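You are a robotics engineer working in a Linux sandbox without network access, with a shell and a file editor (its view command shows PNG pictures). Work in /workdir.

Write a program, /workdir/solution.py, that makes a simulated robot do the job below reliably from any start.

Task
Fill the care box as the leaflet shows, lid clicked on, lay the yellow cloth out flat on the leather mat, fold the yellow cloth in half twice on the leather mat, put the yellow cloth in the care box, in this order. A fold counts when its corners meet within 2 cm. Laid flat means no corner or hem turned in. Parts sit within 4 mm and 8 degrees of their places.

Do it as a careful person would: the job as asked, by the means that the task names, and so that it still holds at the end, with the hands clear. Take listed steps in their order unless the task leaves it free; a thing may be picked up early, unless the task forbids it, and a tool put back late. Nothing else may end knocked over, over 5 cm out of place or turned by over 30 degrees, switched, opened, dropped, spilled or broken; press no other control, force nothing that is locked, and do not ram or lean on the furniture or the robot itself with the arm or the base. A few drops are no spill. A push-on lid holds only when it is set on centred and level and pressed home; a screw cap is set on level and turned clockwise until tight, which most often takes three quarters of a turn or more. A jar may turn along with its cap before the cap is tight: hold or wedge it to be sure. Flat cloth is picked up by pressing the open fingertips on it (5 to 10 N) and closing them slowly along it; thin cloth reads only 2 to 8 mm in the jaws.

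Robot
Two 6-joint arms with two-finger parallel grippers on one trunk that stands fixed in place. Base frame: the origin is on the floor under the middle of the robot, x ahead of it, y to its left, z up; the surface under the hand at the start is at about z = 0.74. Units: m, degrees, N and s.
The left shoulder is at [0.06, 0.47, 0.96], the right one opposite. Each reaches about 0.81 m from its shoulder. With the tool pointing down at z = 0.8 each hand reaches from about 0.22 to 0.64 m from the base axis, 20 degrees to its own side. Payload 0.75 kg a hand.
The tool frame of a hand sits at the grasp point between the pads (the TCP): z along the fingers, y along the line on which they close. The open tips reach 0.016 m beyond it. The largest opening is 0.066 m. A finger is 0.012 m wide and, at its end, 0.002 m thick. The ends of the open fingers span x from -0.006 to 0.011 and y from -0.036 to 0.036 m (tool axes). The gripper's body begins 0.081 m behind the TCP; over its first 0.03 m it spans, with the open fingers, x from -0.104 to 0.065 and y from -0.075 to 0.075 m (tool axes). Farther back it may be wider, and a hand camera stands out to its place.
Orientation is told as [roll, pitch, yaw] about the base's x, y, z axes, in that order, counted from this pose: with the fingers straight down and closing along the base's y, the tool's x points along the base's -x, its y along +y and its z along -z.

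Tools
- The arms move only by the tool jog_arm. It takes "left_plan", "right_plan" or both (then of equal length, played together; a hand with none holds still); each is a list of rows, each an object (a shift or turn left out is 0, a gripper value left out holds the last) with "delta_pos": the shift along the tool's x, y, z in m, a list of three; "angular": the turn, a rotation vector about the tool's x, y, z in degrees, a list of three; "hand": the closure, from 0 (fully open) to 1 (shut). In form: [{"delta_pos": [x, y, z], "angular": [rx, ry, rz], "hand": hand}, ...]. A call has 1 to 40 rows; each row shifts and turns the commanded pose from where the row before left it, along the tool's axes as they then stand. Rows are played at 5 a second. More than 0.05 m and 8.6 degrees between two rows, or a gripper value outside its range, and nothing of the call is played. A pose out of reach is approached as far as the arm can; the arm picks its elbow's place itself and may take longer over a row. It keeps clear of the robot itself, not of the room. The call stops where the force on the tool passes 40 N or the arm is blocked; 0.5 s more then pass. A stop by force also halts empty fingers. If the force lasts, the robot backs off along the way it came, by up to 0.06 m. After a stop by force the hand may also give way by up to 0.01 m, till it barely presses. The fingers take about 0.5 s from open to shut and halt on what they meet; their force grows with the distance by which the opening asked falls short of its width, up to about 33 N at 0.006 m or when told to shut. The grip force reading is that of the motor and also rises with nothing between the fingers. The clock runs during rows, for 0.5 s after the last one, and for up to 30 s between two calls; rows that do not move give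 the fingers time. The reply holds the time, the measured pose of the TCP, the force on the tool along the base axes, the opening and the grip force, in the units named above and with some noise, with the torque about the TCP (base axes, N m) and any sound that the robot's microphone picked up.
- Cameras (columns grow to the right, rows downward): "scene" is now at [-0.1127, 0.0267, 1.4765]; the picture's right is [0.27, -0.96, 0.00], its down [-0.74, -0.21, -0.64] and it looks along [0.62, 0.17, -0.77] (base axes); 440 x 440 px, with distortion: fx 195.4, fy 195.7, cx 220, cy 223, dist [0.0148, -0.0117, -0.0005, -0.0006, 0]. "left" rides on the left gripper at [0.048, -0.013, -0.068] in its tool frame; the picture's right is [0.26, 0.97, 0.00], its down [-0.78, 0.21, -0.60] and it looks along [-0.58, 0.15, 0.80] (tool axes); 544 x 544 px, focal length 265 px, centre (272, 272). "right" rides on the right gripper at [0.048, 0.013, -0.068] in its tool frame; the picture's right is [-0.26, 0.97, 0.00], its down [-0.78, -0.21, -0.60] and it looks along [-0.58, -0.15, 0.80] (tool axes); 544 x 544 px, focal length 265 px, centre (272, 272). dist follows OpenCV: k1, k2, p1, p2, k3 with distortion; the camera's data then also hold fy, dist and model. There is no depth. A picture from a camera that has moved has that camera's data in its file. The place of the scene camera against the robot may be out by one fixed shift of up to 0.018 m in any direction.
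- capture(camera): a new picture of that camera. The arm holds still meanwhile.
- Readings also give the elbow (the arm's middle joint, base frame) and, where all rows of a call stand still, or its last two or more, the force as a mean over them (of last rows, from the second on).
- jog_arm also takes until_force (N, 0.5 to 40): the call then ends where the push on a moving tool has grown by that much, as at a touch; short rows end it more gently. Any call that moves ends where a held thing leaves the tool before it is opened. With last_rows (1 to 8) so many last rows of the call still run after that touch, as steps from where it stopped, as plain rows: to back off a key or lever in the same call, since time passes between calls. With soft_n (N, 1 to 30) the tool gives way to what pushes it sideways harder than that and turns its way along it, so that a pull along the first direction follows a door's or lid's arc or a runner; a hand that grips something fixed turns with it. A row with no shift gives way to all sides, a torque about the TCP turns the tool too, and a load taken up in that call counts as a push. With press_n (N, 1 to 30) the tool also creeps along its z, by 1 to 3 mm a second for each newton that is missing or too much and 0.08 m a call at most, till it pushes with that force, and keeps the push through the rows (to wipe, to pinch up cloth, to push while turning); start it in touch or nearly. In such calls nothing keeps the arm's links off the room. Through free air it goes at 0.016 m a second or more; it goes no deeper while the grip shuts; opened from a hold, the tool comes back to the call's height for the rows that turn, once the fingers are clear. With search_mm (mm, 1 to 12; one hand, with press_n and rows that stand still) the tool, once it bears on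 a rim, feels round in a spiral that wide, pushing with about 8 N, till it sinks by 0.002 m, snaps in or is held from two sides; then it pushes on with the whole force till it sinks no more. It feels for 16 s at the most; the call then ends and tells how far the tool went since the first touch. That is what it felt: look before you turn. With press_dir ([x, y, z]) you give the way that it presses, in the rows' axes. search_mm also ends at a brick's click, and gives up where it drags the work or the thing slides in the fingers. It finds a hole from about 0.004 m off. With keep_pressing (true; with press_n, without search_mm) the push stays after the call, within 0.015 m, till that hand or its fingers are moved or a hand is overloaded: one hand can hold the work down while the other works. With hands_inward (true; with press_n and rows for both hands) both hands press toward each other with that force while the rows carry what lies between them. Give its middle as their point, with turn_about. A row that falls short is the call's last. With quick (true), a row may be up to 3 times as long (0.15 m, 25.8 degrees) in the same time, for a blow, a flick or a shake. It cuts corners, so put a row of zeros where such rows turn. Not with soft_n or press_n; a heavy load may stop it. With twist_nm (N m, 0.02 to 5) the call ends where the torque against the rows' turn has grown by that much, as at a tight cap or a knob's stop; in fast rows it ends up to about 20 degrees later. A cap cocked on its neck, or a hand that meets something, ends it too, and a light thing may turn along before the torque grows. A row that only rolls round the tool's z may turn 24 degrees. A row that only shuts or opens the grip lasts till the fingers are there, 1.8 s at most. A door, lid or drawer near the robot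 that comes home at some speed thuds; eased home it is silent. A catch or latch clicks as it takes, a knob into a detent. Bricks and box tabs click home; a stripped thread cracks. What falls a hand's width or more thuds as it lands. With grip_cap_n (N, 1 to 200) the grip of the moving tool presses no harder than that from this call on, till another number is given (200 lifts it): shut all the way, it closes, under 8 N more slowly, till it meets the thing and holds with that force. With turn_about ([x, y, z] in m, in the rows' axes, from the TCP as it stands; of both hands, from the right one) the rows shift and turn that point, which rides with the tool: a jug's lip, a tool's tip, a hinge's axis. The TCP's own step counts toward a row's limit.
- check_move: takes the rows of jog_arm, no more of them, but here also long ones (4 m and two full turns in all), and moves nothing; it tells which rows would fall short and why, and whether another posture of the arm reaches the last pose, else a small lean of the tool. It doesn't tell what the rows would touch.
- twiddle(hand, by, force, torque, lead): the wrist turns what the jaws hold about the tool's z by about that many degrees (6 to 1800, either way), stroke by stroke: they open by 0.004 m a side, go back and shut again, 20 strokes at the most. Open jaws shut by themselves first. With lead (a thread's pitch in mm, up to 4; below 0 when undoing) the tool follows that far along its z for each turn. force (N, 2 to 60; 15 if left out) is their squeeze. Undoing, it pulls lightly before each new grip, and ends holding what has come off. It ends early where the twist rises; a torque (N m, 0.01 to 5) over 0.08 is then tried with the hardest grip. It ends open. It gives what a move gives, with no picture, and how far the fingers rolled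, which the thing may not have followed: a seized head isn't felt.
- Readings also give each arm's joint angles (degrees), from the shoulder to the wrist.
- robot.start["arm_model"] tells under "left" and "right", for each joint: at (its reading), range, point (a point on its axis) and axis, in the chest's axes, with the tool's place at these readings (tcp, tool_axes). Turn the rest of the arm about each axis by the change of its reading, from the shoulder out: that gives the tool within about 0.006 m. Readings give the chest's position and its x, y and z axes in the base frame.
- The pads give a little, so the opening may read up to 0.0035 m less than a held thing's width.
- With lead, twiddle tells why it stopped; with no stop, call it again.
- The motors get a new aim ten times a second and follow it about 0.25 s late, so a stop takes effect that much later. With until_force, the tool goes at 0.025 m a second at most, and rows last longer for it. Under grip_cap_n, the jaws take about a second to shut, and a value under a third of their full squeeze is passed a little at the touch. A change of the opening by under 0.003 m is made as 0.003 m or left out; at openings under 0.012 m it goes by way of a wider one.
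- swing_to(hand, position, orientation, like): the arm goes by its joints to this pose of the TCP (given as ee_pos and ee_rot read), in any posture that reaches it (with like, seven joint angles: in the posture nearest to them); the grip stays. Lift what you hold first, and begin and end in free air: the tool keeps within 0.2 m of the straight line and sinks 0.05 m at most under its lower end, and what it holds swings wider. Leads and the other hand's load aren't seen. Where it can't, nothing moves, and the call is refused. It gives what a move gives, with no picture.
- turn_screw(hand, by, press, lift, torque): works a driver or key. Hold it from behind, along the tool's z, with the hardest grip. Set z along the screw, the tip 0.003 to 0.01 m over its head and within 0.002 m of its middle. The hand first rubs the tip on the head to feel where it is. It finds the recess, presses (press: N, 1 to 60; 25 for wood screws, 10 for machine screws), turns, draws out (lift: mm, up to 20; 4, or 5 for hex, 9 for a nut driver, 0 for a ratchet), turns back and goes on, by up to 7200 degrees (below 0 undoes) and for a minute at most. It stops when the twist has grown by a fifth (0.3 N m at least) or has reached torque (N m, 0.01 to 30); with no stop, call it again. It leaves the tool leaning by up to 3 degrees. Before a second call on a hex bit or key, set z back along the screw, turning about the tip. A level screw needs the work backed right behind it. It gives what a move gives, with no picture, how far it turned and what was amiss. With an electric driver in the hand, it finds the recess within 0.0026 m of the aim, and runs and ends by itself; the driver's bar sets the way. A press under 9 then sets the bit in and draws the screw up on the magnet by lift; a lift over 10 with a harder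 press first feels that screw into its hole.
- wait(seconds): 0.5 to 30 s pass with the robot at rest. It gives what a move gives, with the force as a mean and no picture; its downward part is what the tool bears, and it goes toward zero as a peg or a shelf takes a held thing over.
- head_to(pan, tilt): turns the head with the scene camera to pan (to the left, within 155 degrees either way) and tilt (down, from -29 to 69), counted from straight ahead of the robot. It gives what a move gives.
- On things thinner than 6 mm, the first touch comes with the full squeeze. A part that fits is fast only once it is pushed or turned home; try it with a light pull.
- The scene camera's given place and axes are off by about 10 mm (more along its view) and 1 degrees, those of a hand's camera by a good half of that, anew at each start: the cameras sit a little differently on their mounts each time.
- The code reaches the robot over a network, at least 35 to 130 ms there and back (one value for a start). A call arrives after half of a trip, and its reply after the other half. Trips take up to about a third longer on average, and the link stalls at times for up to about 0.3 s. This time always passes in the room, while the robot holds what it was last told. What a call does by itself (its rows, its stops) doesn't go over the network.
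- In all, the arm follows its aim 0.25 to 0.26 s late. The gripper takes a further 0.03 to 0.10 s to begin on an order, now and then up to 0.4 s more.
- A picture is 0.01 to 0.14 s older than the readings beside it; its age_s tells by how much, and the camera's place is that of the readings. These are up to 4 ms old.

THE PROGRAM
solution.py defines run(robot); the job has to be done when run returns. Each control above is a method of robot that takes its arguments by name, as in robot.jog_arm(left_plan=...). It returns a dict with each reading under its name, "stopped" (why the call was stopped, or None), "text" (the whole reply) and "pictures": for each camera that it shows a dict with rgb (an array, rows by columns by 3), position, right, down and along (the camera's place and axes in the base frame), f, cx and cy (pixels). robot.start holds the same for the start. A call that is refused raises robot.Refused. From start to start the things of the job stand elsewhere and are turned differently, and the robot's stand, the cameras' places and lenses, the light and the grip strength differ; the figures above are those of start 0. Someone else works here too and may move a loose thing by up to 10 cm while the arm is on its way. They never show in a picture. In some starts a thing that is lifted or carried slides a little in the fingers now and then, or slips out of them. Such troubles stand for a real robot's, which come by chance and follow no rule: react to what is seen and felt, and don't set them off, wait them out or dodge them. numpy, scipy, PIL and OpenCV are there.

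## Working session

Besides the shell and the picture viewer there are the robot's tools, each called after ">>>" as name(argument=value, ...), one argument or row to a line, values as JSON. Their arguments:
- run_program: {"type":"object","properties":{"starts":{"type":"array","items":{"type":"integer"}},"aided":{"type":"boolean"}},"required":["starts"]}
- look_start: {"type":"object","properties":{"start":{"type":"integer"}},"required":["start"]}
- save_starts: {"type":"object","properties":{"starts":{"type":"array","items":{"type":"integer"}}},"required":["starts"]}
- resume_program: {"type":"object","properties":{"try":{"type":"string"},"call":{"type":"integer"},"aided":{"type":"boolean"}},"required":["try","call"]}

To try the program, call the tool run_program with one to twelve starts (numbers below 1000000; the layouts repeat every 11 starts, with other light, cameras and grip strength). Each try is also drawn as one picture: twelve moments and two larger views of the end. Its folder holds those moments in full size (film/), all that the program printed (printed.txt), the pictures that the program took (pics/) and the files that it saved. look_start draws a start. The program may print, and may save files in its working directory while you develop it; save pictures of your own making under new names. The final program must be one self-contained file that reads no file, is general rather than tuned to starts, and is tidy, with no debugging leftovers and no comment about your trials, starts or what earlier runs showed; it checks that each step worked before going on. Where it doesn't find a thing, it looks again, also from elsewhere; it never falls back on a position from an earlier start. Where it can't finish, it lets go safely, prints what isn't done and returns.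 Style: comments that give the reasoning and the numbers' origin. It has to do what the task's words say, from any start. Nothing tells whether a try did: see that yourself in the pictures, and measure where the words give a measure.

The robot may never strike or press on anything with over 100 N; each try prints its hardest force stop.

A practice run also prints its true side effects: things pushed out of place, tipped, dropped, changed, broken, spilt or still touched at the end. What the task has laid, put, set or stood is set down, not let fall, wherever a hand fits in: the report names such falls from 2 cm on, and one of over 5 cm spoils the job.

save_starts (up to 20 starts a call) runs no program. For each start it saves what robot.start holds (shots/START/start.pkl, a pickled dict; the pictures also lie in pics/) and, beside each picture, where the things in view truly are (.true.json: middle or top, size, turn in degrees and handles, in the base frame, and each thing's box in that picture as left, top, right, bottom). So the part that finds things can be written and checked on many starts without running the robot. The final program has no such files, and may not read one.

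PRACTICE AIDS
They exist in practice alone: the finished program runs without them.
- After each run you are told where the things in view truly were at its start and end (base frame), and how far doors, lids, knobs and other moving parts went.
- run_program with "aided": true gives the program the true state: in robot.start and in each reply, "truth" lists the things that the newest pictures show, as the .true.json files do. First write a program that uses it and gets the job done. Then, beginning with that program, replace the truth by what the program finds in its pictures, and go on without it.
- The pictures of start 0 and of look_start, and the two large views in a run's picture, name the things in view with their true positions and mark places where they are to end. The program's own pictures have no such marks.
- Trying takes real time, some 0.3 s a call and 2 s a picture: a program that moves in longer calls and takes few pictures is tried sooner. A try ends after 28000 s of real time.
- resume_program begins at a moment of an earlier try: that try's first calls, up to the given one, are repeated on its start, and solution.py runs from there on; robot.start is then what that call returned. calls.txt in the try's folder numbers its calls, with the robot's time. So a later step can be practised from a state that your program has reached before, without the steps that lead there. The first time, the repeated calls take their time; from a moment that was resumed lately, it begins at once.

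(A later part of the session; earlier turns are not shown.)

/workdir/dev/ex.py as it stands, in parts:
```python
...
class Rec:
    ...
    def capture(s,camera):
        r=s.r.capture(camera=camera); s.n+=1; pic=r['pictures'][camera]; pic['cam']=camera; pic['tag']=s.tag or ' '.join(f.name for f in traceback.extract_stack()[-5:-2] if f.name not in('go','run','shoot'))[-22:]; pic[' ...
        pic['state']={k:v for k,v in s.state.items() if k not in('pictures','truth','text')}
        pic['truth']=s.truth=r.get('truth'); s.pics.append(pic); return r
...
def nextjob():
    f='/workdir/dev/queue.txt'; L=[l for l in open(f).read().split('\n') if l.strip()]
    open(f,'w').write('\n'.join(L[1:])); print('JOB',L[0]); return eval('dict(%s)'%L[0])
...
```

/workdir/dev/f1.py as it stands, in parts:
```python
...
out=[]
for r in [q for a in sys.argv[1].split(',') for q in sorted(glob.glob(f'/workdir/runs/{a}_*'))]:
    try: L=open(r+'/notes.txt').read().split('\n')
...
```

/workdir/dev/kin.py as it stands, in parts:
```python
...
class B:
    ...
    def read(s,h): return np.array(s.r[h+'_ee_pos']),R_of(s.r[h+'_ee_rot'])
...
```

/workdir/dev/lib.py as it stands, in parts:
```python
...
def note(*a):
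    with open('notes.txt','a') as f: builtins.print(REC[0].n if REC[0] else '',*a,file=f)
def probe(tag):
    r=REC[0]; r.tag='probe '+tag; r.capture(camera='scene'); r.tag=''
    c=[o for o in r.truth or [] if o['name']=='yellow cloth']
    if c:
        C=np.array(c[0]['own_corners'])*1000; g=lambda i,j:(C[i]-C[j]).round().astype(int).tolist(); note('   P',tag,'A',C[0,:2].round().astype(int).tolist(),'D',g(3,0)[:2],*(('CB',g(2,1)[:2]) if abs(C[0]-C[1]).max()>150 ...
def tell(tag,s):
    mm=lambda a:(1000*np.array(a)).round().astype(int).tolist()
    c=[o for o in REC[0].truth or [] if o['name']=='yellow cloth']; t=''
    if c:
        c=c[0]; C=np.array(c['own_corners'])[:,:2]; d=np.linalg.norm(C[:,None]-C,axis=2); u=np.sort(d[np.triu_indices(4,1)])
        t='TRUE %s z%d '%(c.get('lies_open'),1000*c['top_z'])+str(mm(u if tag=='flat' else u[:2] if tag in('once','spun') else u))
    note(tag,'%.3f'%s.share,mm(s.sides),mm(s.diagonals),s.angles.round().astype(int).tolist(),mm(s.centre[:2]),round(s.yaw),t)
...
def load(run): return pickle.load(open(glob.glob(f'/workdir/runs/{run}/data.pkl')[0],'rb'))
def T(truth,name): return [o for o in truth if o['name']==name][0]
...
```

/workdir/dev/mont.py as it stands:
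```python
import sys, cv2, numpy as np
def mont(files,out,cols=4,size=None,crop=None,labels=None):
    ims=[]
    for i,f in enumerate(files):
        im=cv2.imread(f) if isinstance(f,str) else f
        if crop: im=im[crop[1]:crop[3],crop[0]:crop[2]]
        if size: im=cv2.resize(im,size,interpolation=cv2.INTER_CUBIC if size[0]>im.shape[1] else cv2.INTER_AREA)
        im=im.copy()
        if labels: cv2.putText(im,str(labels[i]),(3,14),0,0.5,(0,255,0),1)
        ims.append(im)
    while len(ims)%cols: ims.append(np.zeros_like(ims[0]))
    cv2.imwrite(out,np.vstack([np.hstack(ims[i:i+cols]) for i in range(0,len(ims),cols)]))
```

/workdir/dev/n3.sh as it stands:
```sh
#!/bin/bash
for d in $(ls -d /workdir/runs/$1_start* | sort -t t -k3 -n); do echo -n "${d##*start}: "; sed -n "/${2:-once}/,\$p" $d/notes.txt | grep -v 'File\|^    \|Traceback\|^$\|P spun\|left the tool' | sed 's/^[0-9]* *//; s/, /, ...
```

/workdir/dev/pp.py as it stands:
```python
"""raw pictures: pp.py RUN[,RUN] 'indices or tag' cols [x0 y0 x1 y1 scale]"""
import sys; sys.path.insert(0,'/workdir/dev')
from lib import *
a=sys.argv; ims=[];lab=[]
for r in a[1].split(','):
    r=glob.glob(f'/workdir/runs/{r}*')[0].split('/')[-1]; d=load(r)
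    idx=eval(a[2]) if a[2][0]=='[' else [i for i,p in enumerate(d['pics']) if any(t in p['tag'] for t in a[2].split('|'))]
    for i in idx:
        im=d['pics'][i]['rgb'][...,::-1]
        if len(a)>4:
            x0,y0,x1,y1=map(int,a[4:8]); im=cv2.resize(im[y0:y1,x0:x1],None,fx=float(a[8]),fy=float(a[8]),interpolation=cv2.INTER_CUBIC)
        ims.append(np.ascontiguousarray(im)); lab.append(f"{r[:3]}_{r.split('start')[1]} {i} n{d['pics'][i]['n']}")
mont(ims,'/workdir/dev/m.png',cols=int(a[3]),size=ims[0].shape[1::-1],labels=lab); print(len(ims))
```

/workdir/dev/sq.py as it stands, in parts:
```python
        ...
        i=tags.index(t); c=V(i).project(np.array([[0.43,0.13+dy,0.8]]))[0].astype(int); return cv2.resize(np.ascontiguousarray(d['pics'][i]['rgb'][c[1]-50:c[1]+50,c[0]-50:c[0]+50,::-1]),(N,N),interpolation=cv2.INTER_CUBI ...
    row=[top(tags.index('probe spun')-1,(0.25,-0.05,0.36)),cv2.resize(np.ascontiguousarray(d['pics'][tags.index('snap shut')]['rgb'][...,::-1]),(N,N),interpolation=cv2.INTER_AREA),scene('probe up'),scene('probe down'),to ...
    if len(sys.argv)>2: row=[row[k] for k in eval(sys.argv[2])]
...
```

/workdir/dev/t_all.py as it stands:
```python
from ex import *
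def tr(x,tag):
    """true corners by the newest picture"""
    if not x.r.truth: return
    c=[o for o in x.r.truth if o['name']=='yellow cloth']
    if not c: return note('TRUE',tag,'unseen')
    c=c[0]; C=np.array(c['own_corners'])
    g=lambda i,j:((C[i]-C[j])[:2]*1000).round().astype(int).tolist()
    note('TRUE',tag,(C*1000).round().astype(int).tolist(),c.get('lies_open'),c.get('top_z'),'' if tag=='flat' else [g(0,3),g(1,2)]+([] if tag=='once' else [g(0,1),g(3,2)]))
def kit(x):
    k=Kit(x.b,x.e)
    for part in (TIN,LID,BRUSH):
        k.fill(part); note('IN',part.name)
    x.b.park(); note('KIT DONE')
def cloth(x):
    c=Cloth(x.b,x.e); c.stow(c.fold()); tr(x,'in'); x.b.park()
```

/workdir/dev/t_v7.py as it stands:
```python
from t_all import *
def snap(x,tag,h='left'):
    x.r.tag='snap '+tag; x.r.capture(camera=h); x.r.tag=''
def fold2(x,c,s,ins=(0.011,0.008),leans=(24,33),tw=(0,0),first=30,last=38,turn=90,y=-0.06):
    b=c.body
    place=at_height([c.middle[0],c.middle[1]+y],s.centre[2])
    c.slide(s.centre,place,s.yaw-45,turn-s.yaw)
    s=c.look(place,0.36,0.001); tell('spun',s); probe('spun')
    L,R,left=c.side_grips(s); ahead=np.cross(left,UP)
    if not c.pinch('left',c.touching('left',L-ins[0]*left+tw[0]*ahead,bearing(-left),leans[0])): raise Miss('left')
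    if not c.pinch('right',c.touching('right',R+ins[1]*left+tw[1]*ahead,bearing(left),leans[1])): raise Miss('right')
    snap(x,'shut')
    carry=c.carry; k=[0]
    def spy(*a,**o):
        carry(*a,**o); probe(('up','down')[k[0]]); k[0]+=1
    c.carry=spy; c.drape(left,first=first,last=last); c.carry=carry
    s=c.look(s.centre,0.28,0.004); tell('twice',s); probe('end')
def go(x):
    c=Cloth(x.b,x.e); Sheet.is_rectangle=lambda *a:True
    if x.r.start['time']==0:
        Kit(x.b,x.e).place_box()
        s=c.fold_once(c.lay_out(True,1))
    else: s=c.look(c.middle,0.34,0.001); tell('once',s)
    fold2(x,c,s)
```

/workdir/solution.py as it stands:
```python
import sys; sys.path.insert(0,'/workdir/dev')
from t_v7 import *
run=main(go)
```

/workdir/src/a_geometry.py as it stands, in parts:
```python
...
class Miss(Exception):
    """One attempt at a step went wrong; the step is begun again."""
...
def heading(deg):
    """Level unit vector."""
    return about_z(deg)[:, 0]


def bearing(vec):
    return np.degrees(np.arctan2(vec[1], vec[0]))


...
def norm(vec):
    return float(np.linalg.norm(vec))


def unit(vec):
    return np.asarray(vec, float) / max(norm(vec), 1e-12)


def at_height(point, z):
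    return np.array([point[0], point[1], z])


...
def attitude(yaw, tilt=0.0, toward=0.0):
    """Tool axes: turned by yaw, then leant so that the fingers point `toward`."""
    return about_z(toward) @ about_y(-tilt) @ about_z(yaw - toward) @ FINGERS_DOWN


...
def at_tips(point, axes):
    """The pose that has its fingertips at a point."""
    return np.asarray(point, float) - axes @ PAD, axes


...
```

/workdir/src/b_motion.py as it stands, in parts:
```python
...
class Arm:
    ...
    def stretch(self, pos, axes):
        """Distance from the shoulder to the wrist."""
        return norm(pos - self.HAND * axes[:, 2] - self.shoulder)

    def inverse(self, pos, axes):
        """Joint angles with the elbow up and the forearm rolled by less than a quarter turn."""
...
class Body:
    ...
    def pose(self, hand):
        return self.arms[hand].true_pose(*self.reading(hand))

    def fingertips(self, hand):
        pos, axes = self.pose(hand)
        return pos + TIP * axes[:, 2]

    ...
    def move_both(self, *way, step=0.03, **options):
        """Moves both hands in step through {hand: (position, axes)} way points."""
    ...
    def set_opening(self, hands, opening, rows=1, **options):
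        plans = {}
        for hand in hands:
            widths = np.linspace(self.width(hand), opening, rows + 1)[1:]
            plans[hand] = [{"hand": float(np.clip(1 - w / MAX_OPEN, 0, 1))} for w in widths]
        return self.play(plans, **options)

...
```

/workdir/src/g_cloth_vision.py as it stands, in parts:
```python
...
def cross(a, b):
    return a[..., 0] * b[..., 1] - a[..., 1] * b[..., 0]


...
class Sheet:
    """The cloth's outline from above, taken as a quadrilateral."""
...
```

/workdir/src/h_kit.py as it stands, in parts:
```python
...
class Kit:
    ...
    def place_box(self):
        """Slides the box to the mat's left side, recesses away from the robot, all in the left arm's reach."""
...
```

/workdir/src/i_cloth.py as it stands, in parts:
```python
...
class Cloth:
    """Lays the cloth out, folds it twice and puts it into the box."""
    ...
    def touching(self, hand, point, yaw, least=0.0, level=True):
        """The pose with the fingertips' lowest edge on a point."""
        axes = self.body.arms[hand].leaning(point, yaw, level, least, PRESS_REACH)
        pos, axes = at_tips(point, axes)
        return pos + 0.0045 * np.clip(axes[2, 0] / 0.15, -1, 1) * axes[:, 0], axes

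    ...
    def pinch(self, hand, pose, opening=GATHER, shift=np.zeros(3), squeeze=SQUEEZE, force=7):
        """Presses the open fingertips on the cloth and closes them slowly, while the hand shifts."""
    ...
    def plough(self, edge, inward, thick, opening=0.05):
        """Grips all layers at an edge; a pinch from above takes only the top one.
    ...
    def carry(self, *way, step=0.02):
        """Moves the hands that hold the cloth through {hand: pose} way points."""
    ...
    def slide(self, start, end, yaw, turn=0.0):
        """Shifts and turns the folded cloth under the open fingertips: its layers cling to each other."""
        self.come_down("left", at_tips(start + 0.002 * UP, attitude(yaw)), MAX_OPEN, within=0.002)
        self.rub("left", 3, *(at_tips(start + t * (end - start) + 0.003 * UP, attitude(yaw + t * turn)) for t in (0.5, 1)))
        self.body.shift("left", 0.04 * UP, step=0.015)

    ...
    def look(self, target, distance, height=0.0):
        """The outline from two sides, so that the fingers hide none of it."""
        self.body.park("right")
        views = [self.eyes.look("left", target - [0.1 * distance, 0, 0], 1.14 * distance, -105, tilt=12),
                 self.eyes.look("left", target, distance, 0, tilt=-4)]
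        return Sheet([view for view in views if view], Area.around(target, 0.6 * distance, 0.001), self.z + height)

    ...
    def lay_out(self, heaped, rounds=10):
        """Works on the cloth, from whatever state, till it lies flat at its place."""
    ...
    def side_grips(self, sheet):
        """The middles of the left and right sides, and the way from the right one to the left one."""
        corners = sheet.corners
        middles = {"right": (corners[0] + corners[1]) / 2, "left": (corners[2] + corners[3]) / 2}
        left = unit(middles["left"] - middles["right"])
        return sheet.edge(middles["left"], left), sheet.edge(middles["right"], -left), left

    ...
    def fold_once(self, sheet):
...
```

View /workdir/dev/m.png

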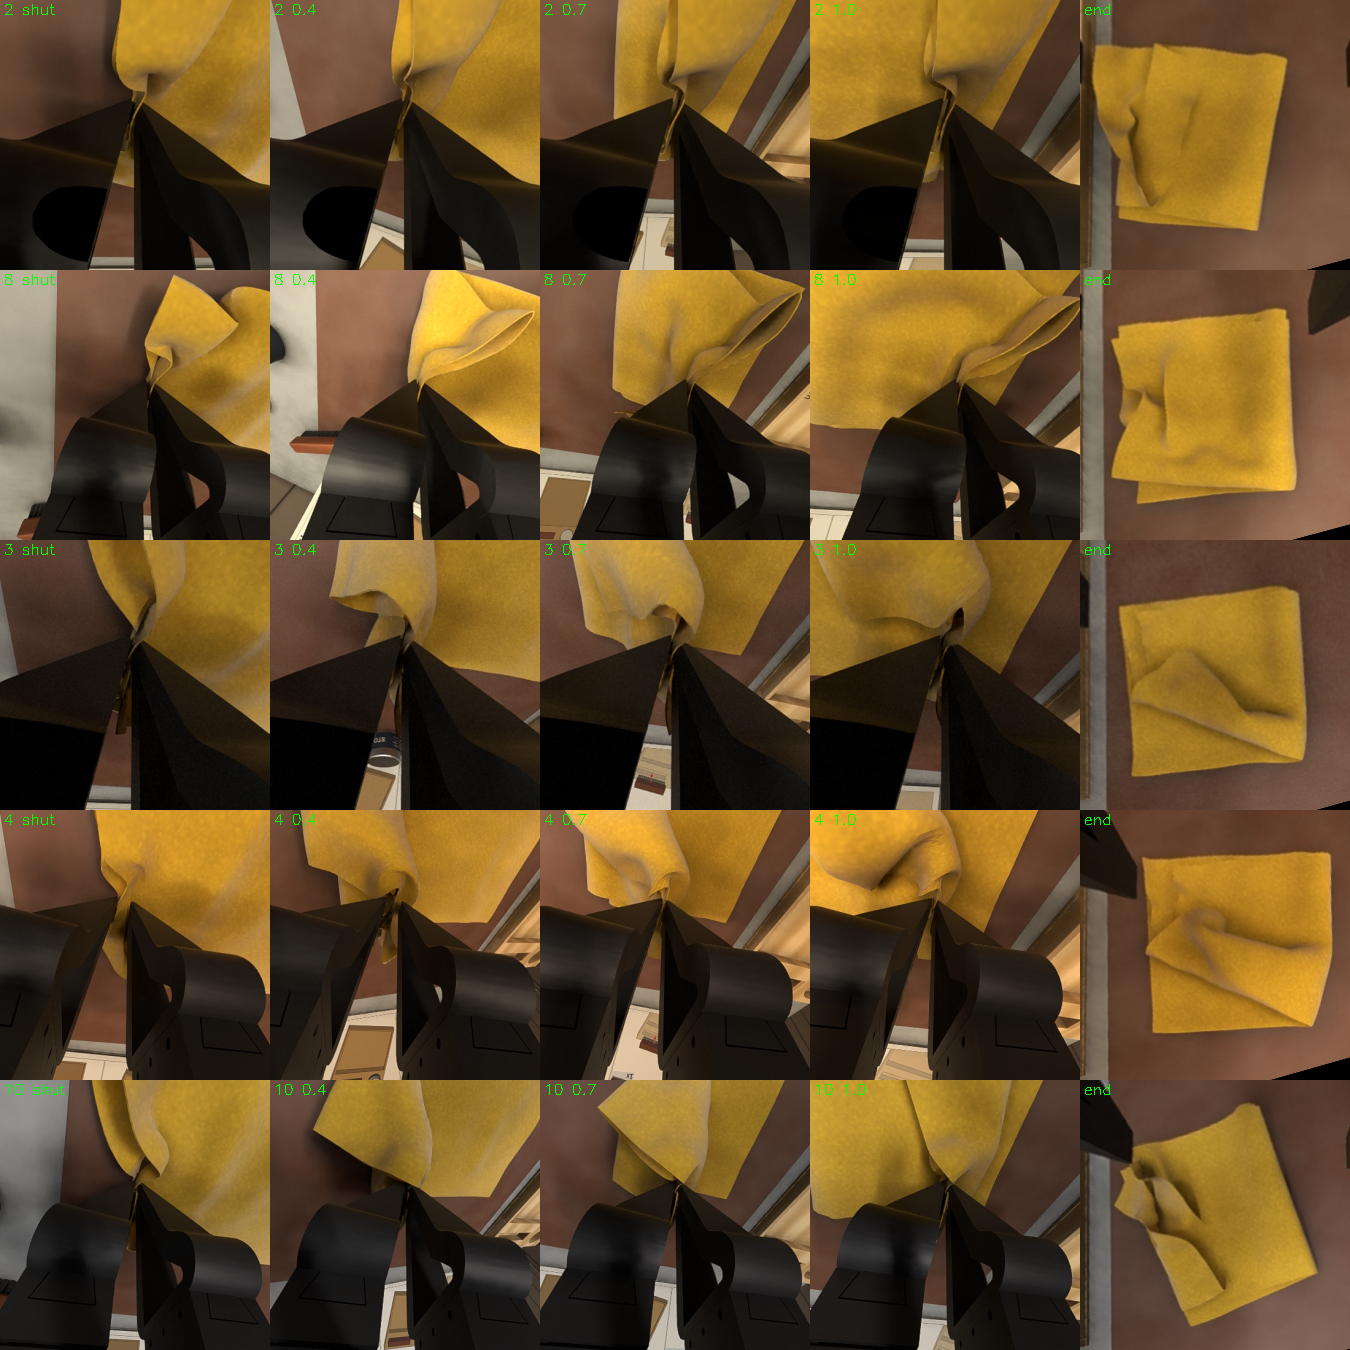

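```bash
cd /workdir; cat > dev/k1.py <<'E'
import sys; sys.path.insert(0,'/workdir/dev')
from lib import *
st=pickle.load(open('/workdir/shots/0/start.pkl','rb')); arms={h:Arm(h,st) for h in HANDS}
def show(tag,d,y,outs,leans,x0=0.43,back=0.11,end=0.08):
    row=[]
    for h,s,o in zip(HANDS,(1,-1),outs):
        t=''
        for dx,z,lean in [(0,0.165,8)]+[(back-(back+end)*u,0.15-0.134*u,leans[0]+(leans[1]-leans[0])*u) for u in (0,0.5,1)]:
            R=rot(np.radians(lean)*np.cross(UP,heading(180)))@attitude(-90*s,o,-90*s); p,R=at_tips([x0+dx,y+s*d/2,0.742+z],R); q=arms[h].inverse(p,R)
            t+=' (%.0f %.0f %.0f|%.2f)'%(q[3],q[4],q[5],arms[h].stretch(p,R))
        row.append(t)
    print(tag,outs,leans,'\n  L',row[0],'\n  R',row[1])
show('f1',0.27,0.185,(0,24),(38,45)); show('f1_8',0.27,0.235,(0,38),(38,45)); show('f1_8',0.27,0.2,(0,28),(30,35))
for outs,leans in (((24,33),(30,38)),((15,33),(20,20)),((5,35),(25,30)),((15,30),(10,0))): show('f2',0.125,0.125,outs,leans)
E
python3 dev/k1.py; python3 dev/pp.py 119,120 'snap|probe up' 4 0 0 544 544 0.6
```

```text
f1 (0, 24) (38, 45) 
  L  (-4 58 -64|0.41) (-38 24 -35|0.39) (79 -21 -143|0.29) (53 -41 -96|0.21) 
  R  (10 62 -43|0.57) (-17 37 -38|0.57) (-55 23 6|0.50) (89 -29 -129|0.46)
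f1_8 (0, 38) (38, 45) 
  L  (-3 56 -72|0.39) (-32 19 -46|0.38) (61 -17 -132|0.26) (37 -45 -89|0.18) 
  R  (23 50 -51|0.57) (3 29 -56|0.58) (-60 8 10|0.52) (56 -21 -100|0.48)
f1_8 (0, 28) (30, 35) 
  L  (-4 57 -66|0.40) (-19 32 -56|0.41) (-59 17 -8|0.31) (56 -26 -109|0.22) 
  R  (13 58 -44|0.57) (-2 46 -48|0.59) (-22 22 -23|0.52) (-74 18 36|0.47)
f2 (24, 33) (30, 38) 
  L  (23 47 -75|0.42) (21 25 -85|0.44) (-35 -3 -26|0.34) (20 -30 -70|0.26) 
  R  (19 51 -50|0.56) (6 38 -55|0.58) (-22 13 -25|0.50) (71 -16 -111|0.46)
f2 (15, 33) (20, 20) 
  L  (10 52 -62|0.44) (5 44 -66|0.49) (2 24 -58|0.39) (-34 6 -13|0.32) 
  R  (19 51 -50|0.56) (13 56 -55|0.60) (13 28 -53|0.53) (3 10 -37|0.48)
f2 (5, 35) (25, 30) 
  L  (-1 60 -52|0.46) (-14 46 -49|0.49) (-32 28 -22|0.40) (-74 22 33|0.32) 
  R  (22 48 -53|0.55) (13 43 -59|0.58) (7 17 -51|0.51) (79 -7 -118|0.46)
f2 (15, 30) (10, 0) 
  L  (10 52 -62|0.44) (10 59 -68|0.52) (14 44 -68|0.44) (23 31 -71|0.37) 
  R  (16 55 -47|0.57) (16 73 -50|0.63) (21 50 -52|0.57) (29 35 -55|0.52)
2
```

```bash
cd /workdir; python3 - <<'E'
s=open('dev/t_v7.py').read()
s=s.replace("ins=(0.011,0.008),leans=(24,33),tw=(0,0),first=30,last=38","ins=(0.011,0.014),leans=(18,33),tw=(0,0),first=12,last=12")
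s=s.replace("""    if not c.pinch('right',c.touching('right',R+ins[1]*left+tw[1]*ahead,bearing(left),leans[1])): raise Miss('right')
    snap(x,'shut')
""","""    ok=c.pinch('right',c.touching('right',R+ins[1]*left+tw[1]*ahead,bearing(left),leans[1])); snap(x,'shut')
    if not ok: raise Miss('right')
""")
open('dev/t_v7.py','w').write(s)
E
```

```text
(no output)
```

>>> resume_program(
  try="112_start9",
  call=116,
  aided=true,
)

```text
start 9: the program ran to its end; ended at 292 s after 52 calls; force stops 1, the hardest at 40 N; side effects: none; picture: runs/121_start9/film.png
truly, at the start (base frame, m): care box middle [0.414, 0.419, 0.753], turned 177.0 degrees; polish tin middle [0.59, -0.036, 0.759], turned -91.0 degrees; polish brush middle [0.645, -0.203, 0.757], turned -90.0 degrees; polish tin lid middle [0.522, -0.143, 0.745], turned 49.0 degrees; yellow cloth middle [0.389, -0.132, 0.758], its own corners [[0.358, -0.022, 0.741], [0.364, -0.124, 0.741], [0.49, -0.229, 0.741], [0.319, -0.151, 0.741]], 24% lying open; leather mat top [0.455, 0.195, 0.742], turned -90.0 degrees; care box top [0.416, 0.456, 0.746], turned 177.0 degrees; long candle arm middle [0.31, -0.595, 0.769], turned -90.0 degrees; candlestick foot middle [0.49, -0.595, 0.819], turned -90.0 degrees; care kit leaflet middle [0.771, 0.144, 0.873], turned -89.0 degrees; drip pan middle [0.41, -0.355, 0.745], turned -90.0 degrees; drip pan middle [0.315, -0.355, 0.745], turned -90.0 degrees
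truly, at the end (base frame, m): care box middle [0.443, 0.502, 0.751], turned -90.0 degrees; polish tin middle [0.59, -0.036, 0.759], turned -91.0 degrees; polish brush middle [0.645, -0.203, 0.757], turned -90.0 degrees; polish tin lid middle [0.522, -0.143, 0.745], turned 49.0 degrees; yellow cloth middle [0.403, 0.135, 0.746], its own corners [[0.476, 0.194, 0.743], [0.476, 0.193, 0.745], [0.492, 0.192, 0.743], [0.481, 0.185, 0.743]], 26% lying open; leather mat top [0.455, 0.195, 0.742], turned -90.0 degrees; care box top [0.406, 0.501, 0.745], turned -90.0 degrees; drip pan middle [0.315, -0.355, 0.745], turned -90.0 degrees; drip pan middle [0.41, -0.355, 0.745], turned -90.0 degrees; long candle arm middle [0.31, -0.595, 0.769], turned -90.0 degrees; drip pan middle [0.315, -0.26, 0.745], turned -90.0 degrees; care kit leaflet middle [0.771, 0.144, 0.873], turned -89.0 degrees; drip pan middle [0.41, -0.26, 0.745], turned -90.0 degrees; drip pan middle [0.5, -0.307, 0.745], turned -90.0 degrees; candlestick foot middle [0.49, -0.595, 0.819], turned -90.0 degrees; short candle arm middle [0.585, -0.32, 0.767], turned -90.0 degrees
```

>>> resume_program(
  try="112_start4",
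  call=113,
  aided=true,
)

```text
start 4: the program ran to its end; ended at 278 s after 53 calls; force stops 0; side effects: none; picture: runs/122_start4/film.png
truly, at the start (base frame, m): care box middle [0.489, 0.428, 0.752], turned -101.0 degrees; polish tin middle [0.465, -0.044, 0.759], turned -2.0 degrees; polish brush middle [0.68, -0.155, 0.757], turned -9.0 degrees; polish tin lid middle [0.568, -0.142, 0.745], turned 91.0 degrees; yellow cloth middle [0.389, -0.132, 0.758], its own corners [[0.358, -0.022, 0.741], [0.364, -0.124, 0.741], [0.49, -0.229, 0.741], [0.319, -0.151, 0.741]], 24% lying open; leather mat top [0.455, 0.195, 0.742], turned -90.0 degrees; care box top [0.453, 0.435, 0.746], turned -101.0 degrees; long candle arm middle [0.31, -0.595, 0.769], turned -90.0 degrees; candlestick foot middle [0.49, -0.595, 0.819], turned -90.0 degrees
truly, at the end (base frame, m): care box middle [0.442, 0.503, 0.751], turned -90.0 degrees; polish tin middle [0.465, -0.044, 0.759], turned -2.0 degrees; polish brush middle [0.68, -0.155, 0.757], turned -9.0 degrees; polish tin lid middle [0.568, -0.142, 0.745], turned 91.0 degrees; yellow cloth middle [0.425, 0.099, 0.752], its own corners [[0.495, 0.192, 0.743], [0.494, 0.182, 0.744], [0.5, 0.087, 0.746], [0.447, 0.085, 0.75]], 32% lying open; leather mat top [0.455, 0.195, 0.742], turned -90.0 degrees; care box top [0.405, 0.503, 0.745], turned -90.0 degrees; drip pan middle [0.315, -0.355, 0.745], turned -90.0 degrees; drip pan middle [0.41, -0.355, 0.745], turned -90.0 degrees; long candle arm middle [0.31, -0.595, 0.769], turned -90.0 degrees; drip pan middle [0.315, -0.26, 0.745], turned -90.0 degrees; drip pan middle [0.41, -0.26, 0.745], turned -90.0 degrees; drip pan middle [0.5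, -0.307, 0.745], turned -90.0 degrees; care kit leaflet middle [0.796, 0.173, 0.873], turned -96.0 degrees; candlestick foot middle [0.49, -0.595, 0.819], turned -90.0 degrees; short candle arm middle [0.585, -0.32, 0.767], turned -90.0 degrees
```

```bash
cd /workdir; dev/n3.sh 121; dev/n3.sh 122; python3 dev/sq.py 121,122 2>&1 | tail -1
```

```text
9: once z755 [9,10]|spun z752 [9,11]|l 18|w31|r 33|w27|up D [4,-6] B [25,-5,25] C [26,-11,-1] 920|down D [5,-10] B [-1,-1,2] C [16,-2,0] 790|STOP 43 in row 7 (right hand): the force on the tool passed its limit at 40|twice z763 [1,9,10,13,16,16]|end D [5,-9] B [0,-1,2] C [16,-2,0] 763|
4: once z755 [11,11]|spun z752 [11,11]|l 18|w2|r 33|w2|up D [-84,-50] B [5,0,10] C [0,-39,-25] 916|down D [-47,-107] B [0,-10,1] C [6,-105,2] 782|STOP 44 in row 7 (left hand): the arm was blocked (hand on the other arm)|twice z779 [10,53,95,105,108,117]|end D [-48,-107] B [-1,-10,1] C [5,-105,3] 779|
```

View /workdir/dev/m.png

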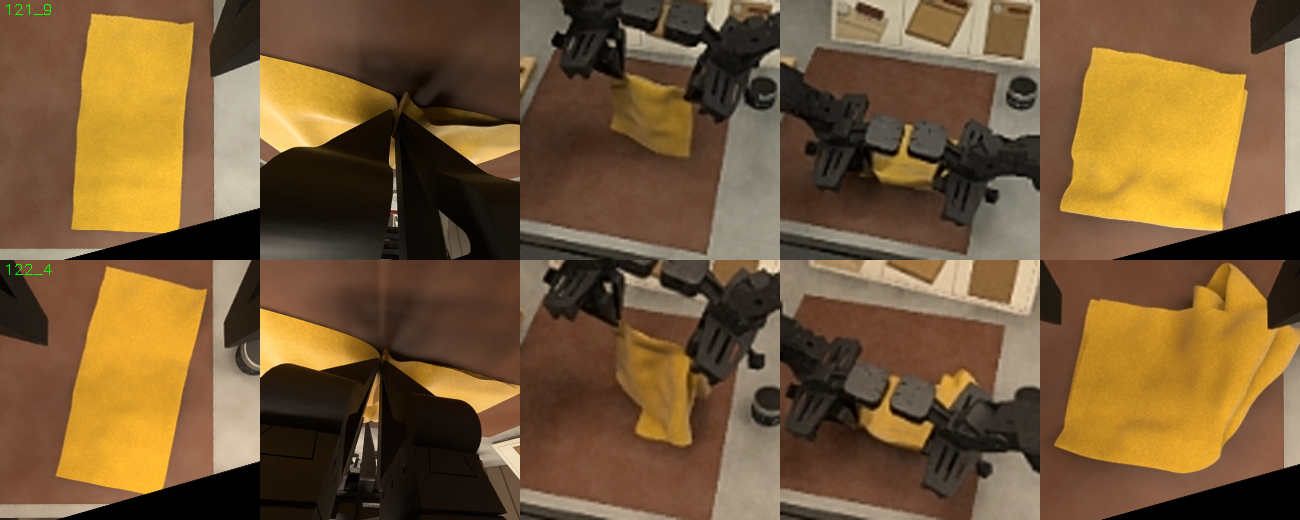

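```bash
cd /workdir; cat > dev/k2.py <<'E'
import sys,re; sys.path.insert(0,'/workdir/dev')
from lib import *
ims=[];lab=[]
for r in [q for a in sys.argv[1].split(',') for q in sorted(glob.glob(f'/workdir/runs/{a}_*'))]:
    n=r.split('/')[-1]; d=load(n); tags=[p['tag'] for p in d['pics']]
    if 'snap shut' not in tags: continue
    C=lambda t:np.array(T(d['pics'][tags.index(t)]['truth'],'yellow cloth')['own_corners'])*1000
    a,b=C('probe spun'),C('snap shut'); left=unit(np.cross(UP,a[1]-a[0]+a[2]-a[3]))
    w=re.findall(r'pinch left.*\n(?:.*STOP.*\n)?.*width ([\d.]+)',open(r+'/notes.txt').read())[-1]
    up=C('probe up') if 'probe up' in tags else a*0
    print(n,'ledge %.0f'%((a[2]+a[3]-a[0]-a[1])@left/2),'AB %.0f DC %.0f'%(norm(b[0]-b[1])-norm(a[0]-a[1]),norm(b[2]-b[3])-norm(a[2]-a[3])),'w',w,'up DA %.0f CB %.0f'%(norm(up[3]-up[0]),norm(up[2]-up[1])))
    ims.append(cv2.resize(np.ascontiguousarray(d['pics'][tags.index('snap shut')]['rgb'][130:290,220:380,::-1]),(240,240),interpolation=cv2.INTER_CUBIC)); lab.append(n.replace('start','')+' '+w)
mont(ims,'/workdir/dev/m.png',cols=6,size=(240,240),labels=lab)
E
python3 dev/k2.py 113,115,120,121,122
```

```text
113_start1 ledge 15 AB -25 DC -37 w 0.0022 up DA 11 CB 20
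113_start10 ledge -2 AB -46 DC -23 w 0.0098 up DA 67 CB 60
113_start2 ledge 13 AB -36 DC -46 w 0.0026 up DA 7 CB 23
113_start3 ledge 17 AB -37 DC -52 w 0.0023 up DA 12 CB 36
113_start4 ledge 10 AB -29 DC -29 w 0.0016 up DA 86 CB 60
113_start5 ledge 12 AB -30 DC -38 w 0.0032 up DA 8 CB 23
113_start7 ledge 14 AB -43 DC -55 w 0.002 up DA 7 CB 36
115_start10 ledge -3 AB -69 DC -69 w 0.0084 up DA 22 CB 27
115_start2 ledge -1 AB -49 DC -38 w 0.011 up DA 57 CB 73
115_start5 ledge 1 AB -46 DC -41 w 0.0101 up DA 44 CB 84
115_start7 ledge 1 AB -56 DC -38 w 0.0027 up DA 16 CB 30
115_start9 ledge -1 AB -45 DC -37 w 0.0095 up DA 11 CB 29
120_start4 ledge -2 AB -52 DC -35 w 0.0023 up DA 10 CB 34
121_start9 ledge -1 AB -51 DC -38 w 0.0031 up DA 7 CB 27
122_start4 ledge -2 AB -33 DC -30 w 0.002 up DA 100 CB 53
```

View /workdir/dev/m.png

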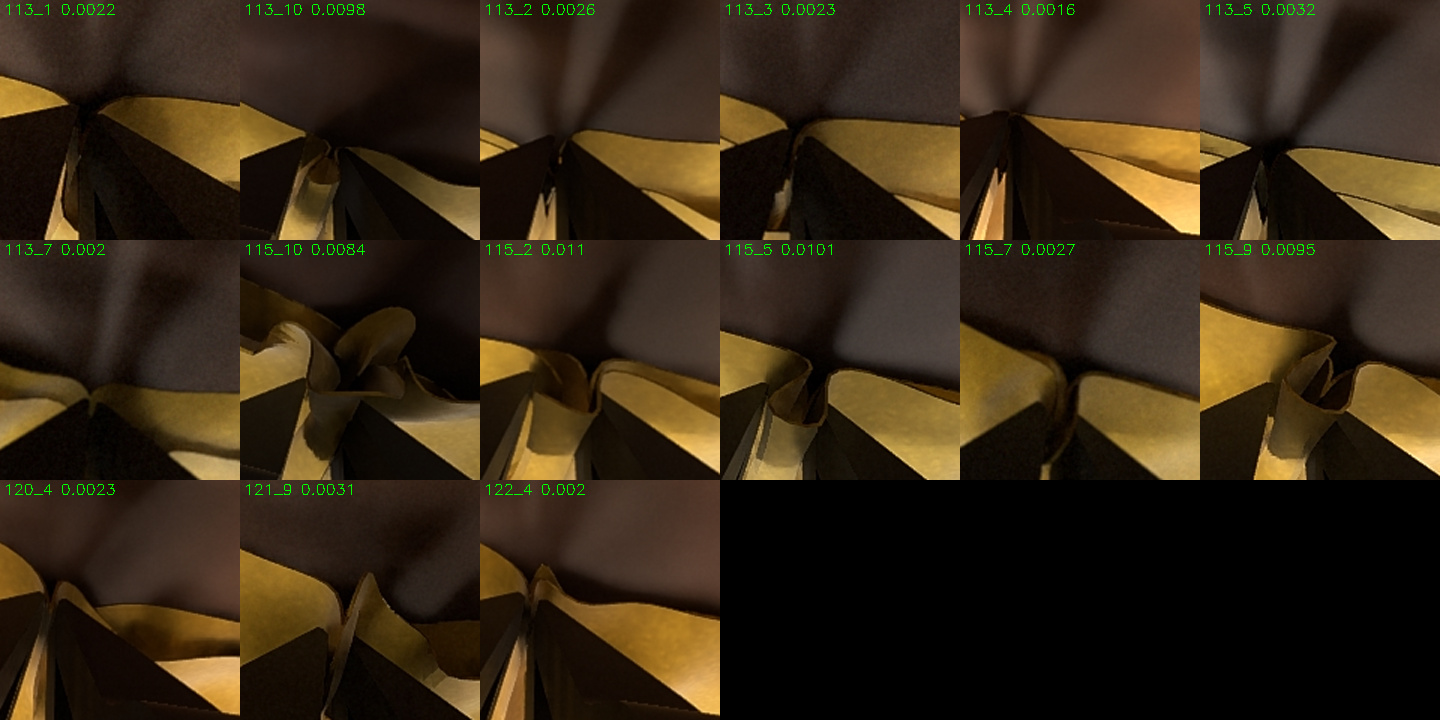

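```bash
cd /workdir; cat > dev/t_v8.py <<'E'
from t_all import *
def snap(x,tag,h='left'):
    x.r.tag='snap '+tag; x.r.capture(camera=h); x.r.tag=''
def fold2(x,c,s,opening=0.038,ins=0.014,rl=36,tw=(0,0),dl=10,y=-0.06,ll=(42,65,45),taut=0.008,back=0.09,end=0.08):
    b=c.body
    place=at_height([c.middle[0],c.middle[1]+y],s.centre[2])
    c.slide(s.centre,place,s.yaw-45,98-s.yaw)
    s=c.look(place,0.36,0.001); tell('spun',s); probe('spun')
    L,R,left=c.side_grips(s); ahead=np.cross(left,UP)
    if not c.plough(L+tw[0]*ahead,-left,0.0035,opening): raise Miss('left')
    t0,A0=b.fingertips('left'),b.pose('left')[1]
    def lpose(p,lean):
        A=rot(-np.radians(lean)*ahead)@A0; return p-TIP*A[:,2],A
    c.carry({'left':lpose(t0+0.006*UP,0)},{'left':lpose(t0+0.012*UP,ll[0])},step=0.015)
    ok=c.pinch('right',c.touching('right',R+ins*left+tw[1]*ahead,bearing(left),rl)); snap(x,'shut')
    if not ok: raise Miss('right')
    t1,A1=b.fingertips('right'),b.pose('right')[1]; note('apart',round(norm(t1-t0),3))
    def both(nearer,height,lean,d=dl):
        turn=rot(np.radians(d)*np.cross(UP,-ahead)); A=turn@A1; B=turn@lpose(t0,lean)[1]
        return {'left':(t0+taut*left-nearer*ahead+height*UP-TIP*B[:,2],B),'right':(t1-nearer*ahead+height*UP-TIP*A[:,2],A)}
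    c.carry(both(0,0.03,ll[0],0),both(0,0.165,ll[1],5),step=0.015); probe('up')
    c.carry(both(-back,0.16,ll[1]),*(both((back+end)*t-back,0.15-0.134*t,np.interp(t,[0,0.6,1],[ll[1],ll[1],ll[2]])) for t in np.linspace(0,1,6)),step=0.012); probe('down')
    b.set_opening(HANDS,0.016,3)
    b.move_both({h:(b.aim[h][0]+0.04*k*left+0.008*UP,b.aim[h][1]) for h,k in zip(HANDS,(1,-0.6))},{h:(b.aim[h][0]+0.09*k*left+0.06*UP,b.aim[h][1]) for h,k in zip(HANDS,(1,-0.6))},step=0.012)
    b.set_opening(HANDS,MAX_OPEN,grip_cap_n=200)
    s=c.look(s.centre,0.28,0.004); tell('twice',s); probe('end')
def go(x):
    c=Cloth(x.b,x.e); Sheet.is_rectangle=lambda *a:True
    if x.r.start['time']==0:
        Kit(x.b,x.e).place_box()
        s=c.fold_once(c.lay_out(True,1))
    else: s=c.look(c.middle,0.34,0.001); tell('once',s)
    fold2(x,c,s)
E
sed -i 's/t_v7/t_v8/' solution.py
```

```text
(no output)
```

>>> resume_program(
  try="112_start9",
  call=116,
  aided=true,
)

```text
start 9: the program ran to its end; ended at 297 s after 53 calls; force stops 0; side effects: none; picture: runs/123_start9/film.png
truly, at the start (base frame, m): care box middle [0.414, 0.419, 0.753], turned 177.0 degrees; polish tin middle [0.59, -0.036, 0.759], turned -91.0 degrees; polish brush middle [0.645, -0.203, 0.757], turned -90.0 degrees; polish tin lid middle [0.522, -0.143, 0.745], turned 49.0 degrees; yellow cloth middle [0.389, -0.132, 0.758], its own corners [[0.358, -0.022, 0.741], [0.364, -0.124, 0.741], [0.49, -0.229, 0.741], [0.319, -0.151, 0.741]], 24% lying open; leather mat top [0.455, 0.195, 0.742], turned -90.0 degrees; care box top [0.416, 0.456, 0.746], turned 177.0 degrees; long candle arm middle [0.31, -0.595, 0.769], turned -90.0 degrees; candlestick foot middle [0.49, -0.595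, 0.819], turned -90.0 degrees; care kit leaflet middle [0.771, 0.144, 0.873], turned -89.0 degrees; drip pan middle [0.41, -0.355, 0.745], turned -90.0 degrees; drip pan middle [0.315, -0.355, 0.745], turned -90.0 degrees
truly, at the end (base frame, m): care box middle [0.443, 0.502, 0.751], turned -90.0 degrees; polish tin middle [0.59, -0.036, 0.759], turned -91.0 degrees; polish brush middle [0.645, -0.203, 0.757], turned -90.0 degrees; polish tin lid middle [0.522, -0.143, 0.745], turned 49.0 degrees; yellow cloth middle [0.406, 0.103, 0.752], its own corners [[0.427, 0.179, 0.743], [0.463, 0.203, 0.743], [0.472, 0.188, 0.743], [0.448, 0.133, 0.744]], 28% lying open; leather mat top [0.455, 0.195, 0.742], turned -90.0 degrees; care box top [0.406, 0.501, 0.745], turned -90.0 degrees; drip pan middle [0.315, -0.355, 0.745], turned -90.0 degrees; drip pan middle [0.41, -0.355, 0.745], turned -90.0 degrees; long candle arm middle [0.31, -0.595, 0.769], turned -90.0 degrees; care kit leaflet middle [0.771, 0.144, 0.873], turned -89.0 degrees; drip pan middle [0.315, -0.26, 0.745], turned -90.0 degrees; drip pan middle [0.41, -0.26, 0.745], turned -90.0 degrees; drip pan middle [0.5, -0.307, 0.745], turned -90.0 degrees; candlestick foot middle [0.49, -0.595, 0.819], turned -90.0 degrees; short candle arm middle [0.585, -0.32, 0.767], turned -90.0 degrees
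```

>>> resume_program(
  try="112_start4",
  call=113,
  aided=true,
)

```text
start 4: the program ran to its end; ended at 278 s after 54 calls; force stops 0; side effects: none; picture: runs/124_start4/film.png
truly, at the start (base frame, m): care box middle [0.489, 0.428, 0.752], turned -101.0 degrees; polish tin middle [0.465, -0.044, 0.759], turned -2.0 degrees; polish brush middle [0.68, -0.155, 0.757], turned -9.0 degrees; polish tin lid middle [0.568, -0.142, 0.745], turned 91.0 degrees; yellow cloth middle [0.389, -0.132, 0.758], its own corners [[0.358, -0.022, 0.741], [0.364, -0.124, 0.741], [0.49, -0.229, 0.741], [0.319, -0.151, 0.741]], 24% lying open; leather mat top [0.455, 0.195, 0.742], turned -90.0 degrees; care box top [0.453, 0.435, 0.746], turned -101.0 degrees; long candle arm middle [0.31, -0.595, 0.769], turned -90.0 degrees; candlestick foot middle [0.49, -0.595, 0.819], turned -90.0 degrees
truly, at the end (base frame, m): care box middle [0.442, 0.503, 0.751], turned -90.0 degrees; polish tin middle [0.465, -0.044, 0.759], turned -2.0 degrees; polish brush middle [0.68, -0.155, 0.757], turned -9.0 degrees; polish tin lid middle [0.568, -0.142, 0.745], turned 91.0 degrees; yellow cloth middle [0.406, 0.113, 0.751], its own corners [[0.473, 0.182, 0.743], [0.488, 0.153, 0.743], [0.512, 0.117, 0.745], [0.443, 0.125, 0.743]], 28% lying open; leather mat top [0.455, 0.195, 0.742], turned -90.0 degrees; care box top [0.405, 0.503, 0.745], turned -90.0 degrees; drip pan middle [0.315, -0.355, 0.745], turned -90.0 degrees; drip pan middle [0.41, -0.355, 0.745], turned -90.0 degrees; long candle arm middle [0.31, -0.595, 0.769], turned -90.0 degrees; drip pan middle [0.315, -0.26, 0.745], turned -90.0 degrees; drip pan middle [0.41, -0.26,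 0.745], turned -90.0 degrees; care kit leaflet middle [0.796, 0.173, 0.873], turned -96.0 degrees; drip pan middle [0.5, -0.307, 0.745], turned -90.0 degrees; candlestick foot middle [0.49, -0.595, 0.819], turned -90.0 degrees; short candle arm middle [0.585, -0.32, 0.767], turned -90.0 degrees
```

```bash
cd /workdir; dev/n3.sh 123; dev/n3.sh 124; python3 dev/sq.py 123,124 2>&1 | tail -1
```

```text
9: once z755 [9,10]|spun z752 [9,10]|l 5|w2|r 36|w2|apart 0.084|up D [27,-37] B [56,-1,14] C [95,-3,-25] 905|down D [17,-51] B [34,22,0] C [39,5,0] 777|twice z782 [17,43,46,51,60,72]|end D [21,-46] B [36,24,0] C [45,9,0] 782|
4: once z755 [11,11]|spun z755 [10,11]|l 5|w2|r 36|w31|apart 0.088|up D [-25,-54] B [39,-22,5] C [52,-88,-29] 907|down D [-29,-57] B [15,-29,0] C [39,-66,1] 777|twice z772 [33,43,53,64,69,76]|end D [-30,-57] B [15,-29,0] C [39,-65,2] 772|
```

```bash
cd /workdir; cat > dev/t_v7.py <<'E'
from t_all import *
def snap(x,tag,h='left'):
    x.r.tag='snap '+tag; x.r.capture(camera=h); x.r.tag=''
def grip(x,c,s,ins=(0.011,0.014),leans=(22,35),tw=(0,0),y=-0.06,op=(0.044,0.044),order=HANDS,force=7):
    b=c.body
    place=at_height([c.middle[0],c.middle[1]+y],s.centre[2])
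    c.slide(s.centre,place,s.yaw-45,98-s.yaw)
    s=c.look(place,0.36,0.001); tell('spun',s); probe('spun')
    L,R,left=c.side_grips(s); ahead=np.cross(left,UP)
    for h in order:
        if h=='left': ok=c.pinch('left',c.touching('left',L-ins[0]*left+tw[0]*ahead,bearing(-left),leans[0]),op[0],force=force)
        else: ok=c.pinch('right',c.touching('right',R+ins[1]*left+tw[1]*ahead,bearing(left),leans[1]),op[1])
        if not ok: raise Miss(h)
    snap(x,'shut')
def tent(x,c,lead=0.06,dl=10,back=0.09,end=0.08,watch=False,top=0.165,lead2=0.0,low=0.016):
    b=c.body; held={h:(b.fingertips(h),b.pose(h)[1]) for h in HANDS}
    left=at_height(held['left'][0]-held['right'][0],0); d=norm(left); left/=d; near=np.cross(UP,left)
    def both(nearer,height,lean,lead=0.0):
        turn=rot(np.radians(lean)*np.cross(UP,near)); g={}; a=np.arcsin(lead/d)
        for h,(t,A) in held.items():
            A=turn@(rot(0.8*a*near)@A if h=='left' else A)
            g[h]=(t+nearer*near+height*UP+(h=='right')*lead*UP-(h=='left')*d*(1-np.cos(a))*left-TIP*A[:,2],A)
        return g
    way=[both(0,0.01,0,lead),both(0,0.04,1,lead),both(0,0.08,3,lead),both(0,top-0.5*lead,5,lead),both(0,top,5,lead2)]
    if watch:
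        for k,g in enumerate(way): c.carry(g,step=0.012); snap(x,str(k))
    else: c.carry(*way,step=0.012)
    probe('up')
    c.carry(both(-back,top-0.005,dl,lead2),*(both((back+end)*t-back,0.15-(0.15-low)*t,dl,lead2*max(0,1-1.5*t)) for t in np.linspace(0,1,6)),step=0.012); probe('down')
    b.set_opening(HANDS,0.02,3)
    b.move_both({h:(b.aim[h][0]-0.03*b.aim[h][1][:,2],b.aim[h][1]) for h in HANDS},{h:(b.aim[h][0]+0.07*k*left+0.07*UP,b.aim[h][1]) for h,k in zip(HANDS,(1,-1))},step=0.012)
    b.set_opening(HANDS,MAX_OPEN,grip_cap_n=200)
    s=c.look(c.middle-[0.02,0.06,0],0.28,0.004); tell('twice',s); probe('end')
def go(x):
    c=Cloth(x.b,x.e); Sheet.is_rectangle=lambda *a:True
    J=nextjob(); note(J); probe('spun'); snap(x,'shut'); tent(x,c,watch=True,**J)
E
sed -i 's/t_v8/t_v7/' solution.py; printf 'lead=0.0\nlead=0.06\n' > dev/queue.txt; grep -n 'width' runs/122_start4/notes.txt; sed -n 145,152p runs/122_start4/calls.txt; head -3 runs/122_start4/calls.txt
```

```text
5:29    width 0.002
7:37    width 0.002
145 243.5 s jog_arm
146 244.3 s jog_arm
147 245.0 s jog_arm
148 246.0 s jog_arm
149 247.6 s jog_arm
150 252.2 s jog_arm
151 252.3 s capture
152 255.3 s jog_arm
1 2.0 s jog_arm
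2 3.1 s head_to
3 3.1 s capture
```

>>> resume_program(
  try="122_start4",
  call=150,
  aided=true,
)

```text
start 4: the program ran to its end; ended at 283 s after 26 calls; force stops 0; side effects: none; picture: runs/125_start4/film.png
truly, at the start (base frame, m): care box middle [0.489, 0.428, 0.752], turned -101.0 degrees; polish tin middle [0.465, -0.044, 0.759], turned -2.0 degrees; polish brush middle [0.68, -0.155, 0.757], turned -9.0 degrees; polish tin lid middle [0.568, -0.142, 0.745], turned 91.0 degrees; yellow cloth middle [0.389, -0.132, 0.758], its own corners [[0.358, -0.022, 0.741], [0.364, -0.124, 0.741], [0.49, -0.229, 0.741], [0.319, -0.151, 0.741]], 24% lying open; leather mat top [0.455, 0.195, 0.742], turned -90.0 degrees; care box top [0.453, 0.435, 0.746], turned -101.0 degrees; long candle arm middle [0.31, -0.595, 0.769], turned -90.0 degrees; candlestick foot middle [0.49, -0.595, 0.819], turned -90.0 degrees
truly, at the end (base frame, m): care box middle [0.442, 0.503, 0.751], turned -90.0 degrees; polish tin middle [0.465, -0.044, 0.759], turned -2.0 degrees; polish brush middle [0.68, -0.155, 0.757], turned -9.0 degrees; polish tin lid middle [0.568, -0.142, 0.745], turned 91.0 degrees; yellow cloth middle [0.423, 0.111, 0.754], its own corners [[0.495, 0.181, 0.743], [0.495, 0.179, 0.743], [0.519, 0.133, 0.743], [0.424, 0.094, 0.742]], 28% lying open; leather mat top [0.455, 0.195, 0.742], turned -90.0 degrees; care box top [0.405, 0.503, 0.745], turned -90.0 degrees; drip pan middle [0.315, -0.355, 0.745], turned -90.0 degrees; drip pan middle [0.41, -0.355, 0.745], turned -90.0 degrees; long candle arm middle [0.31, -0.595, 0.769], turned -90.0 degrees; drip pan middle [0.315, -0.26, 0.745], turned -90.0 degrees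; drip pan middle [0.41, -0.26, 0.745], turned -90.0 degrees; drip pan middle [0.5, -0.307, 0.745], turned -90.0 degrees; candlestick foot middle [0.49, -0.595, 0.819], turned -90.0 degrees; care kit leaflet middle [0.796, 0.173, 0.873], turned -96.0 degrees; short candle arm middle [0.585, -0.32, 0.767], turned -90.0 degrees
JOB lead=0.0
```

>>> resume_program(
  try="122_start4",
  call=150,
  aided=true,
)

```text
start 4: the program ran to its end; ended at 284 s after 26 calls; force stops 0; side effects: none; picture: runs/126_start4/film.png
truly, at the start (base frame, m): care box middle [0.489, 0.428, 0.752], turned -101.0 degrees; polish tin middle [0.465, -0.044, 0.759], turned -2.0 degrees; polish brush middle [0.68, -0.155, 0.757], turned -9.0 degrees; polish tin lid middle [0.568, -0.142, 0.745], turned 91.0 degrees; yellow cloth middle [0.389, -0.132, 0.758], its own corners [[0.358, -0.022, 0.741], [0.364, -0.124, 0.741], [0.49, -0.229, 0.741], [0.319, -0.151, 0.741]], 24% lying open; leather mat top [0.455, 0.195, 0.742], turned -90.0 degrees; care box top [0.453, 0.435, 0.746], turned -101.0 degrees; long candle arm middle [0.31, -0.595, 0.769], turned -90.0 degrees; candlestick foot middle [0.49, -0.595, 0.819], turned -90.0 degrees
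truly, at the end (base frame, m): care box middle [0.442, 0.503, 0.751], turned -90.0 degrees; polish tin middle [0.465, -0.044, 0.759], turned -2.0 degrees; polish brush middle [0.68, -0.155, 0.757], turned -9.0 degrees; polish tin lid middle [0.568, -0.142, 0.745], turned 91.0 degrees; yellow cloth middle [0.418, 0.106, 0.753], its own corners [[0.467, 0.201, 0.743], [0.491, 0.188, 0.743], [0.456, 0.016, 0.743], [0.411, 0.12, 0.743]], 29% lying open; leather mat top [0.455, 0.195, 0.742], turned -90.0 degrees; care box top [0.405, 0.503, 0.745], turned -90.0 degrees; drip pan middle [0.315, -0.355, 0.745], turned -90.0 degrees; drip pan middle [0.41, -0.355, 0.745], turned -90.0 degrees; long candle arm middle [0.31, -0.595, 0.769], turned -90.0 degrees; drip pan middle [0.315, -0.26, 0.745], turned -90.0 degrees; drip pan middle [0.41, -0.26, 0.745], turned -90.0 degrees; drip pan middle [0.5, -0.307, 0.745], turned -90.0 degrees; candlestick foot middle [0.49, -0.595, 0.819], turned -90.0 degrees; care kit leaflet middle [0.796, 0.173, 0.873], turned -96.0 degrees; short candle arm middle [0.585, -0.32, 0.767], turned -90.0 degrees
JOB lead=0.06
```

```bash
cd /workdir; dev/n3.sh 125 lead; dev/n3.sh 126 lead; python3 dev/pp.py 125,126 'snap' 6 72 0 472 400 0.6
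```

```text
4: {'lead': 0.0}|up D [-78,-70] B [2,-7,7] C [37,-62,-26] 918|down D [-72,-85] B [0,-1,0] C [22,-49,0] 780|twice z780 [2,52,54,103,111,112]|end D [-71,-87] B [0,-2,0] C [24,-48,0] 780|
4: {'lead': 0.06}|up D [-37,-80] B [24,-14,7] C [15,-165,-26] 918|down D [-57,-80] B [24,-12,0] C [-12,-185,0] 784|twice z785 [27,98,105,113,176,185]|end D [-56,-81] B [24,-13,0] C [-11,-185,0] 785|
12
```

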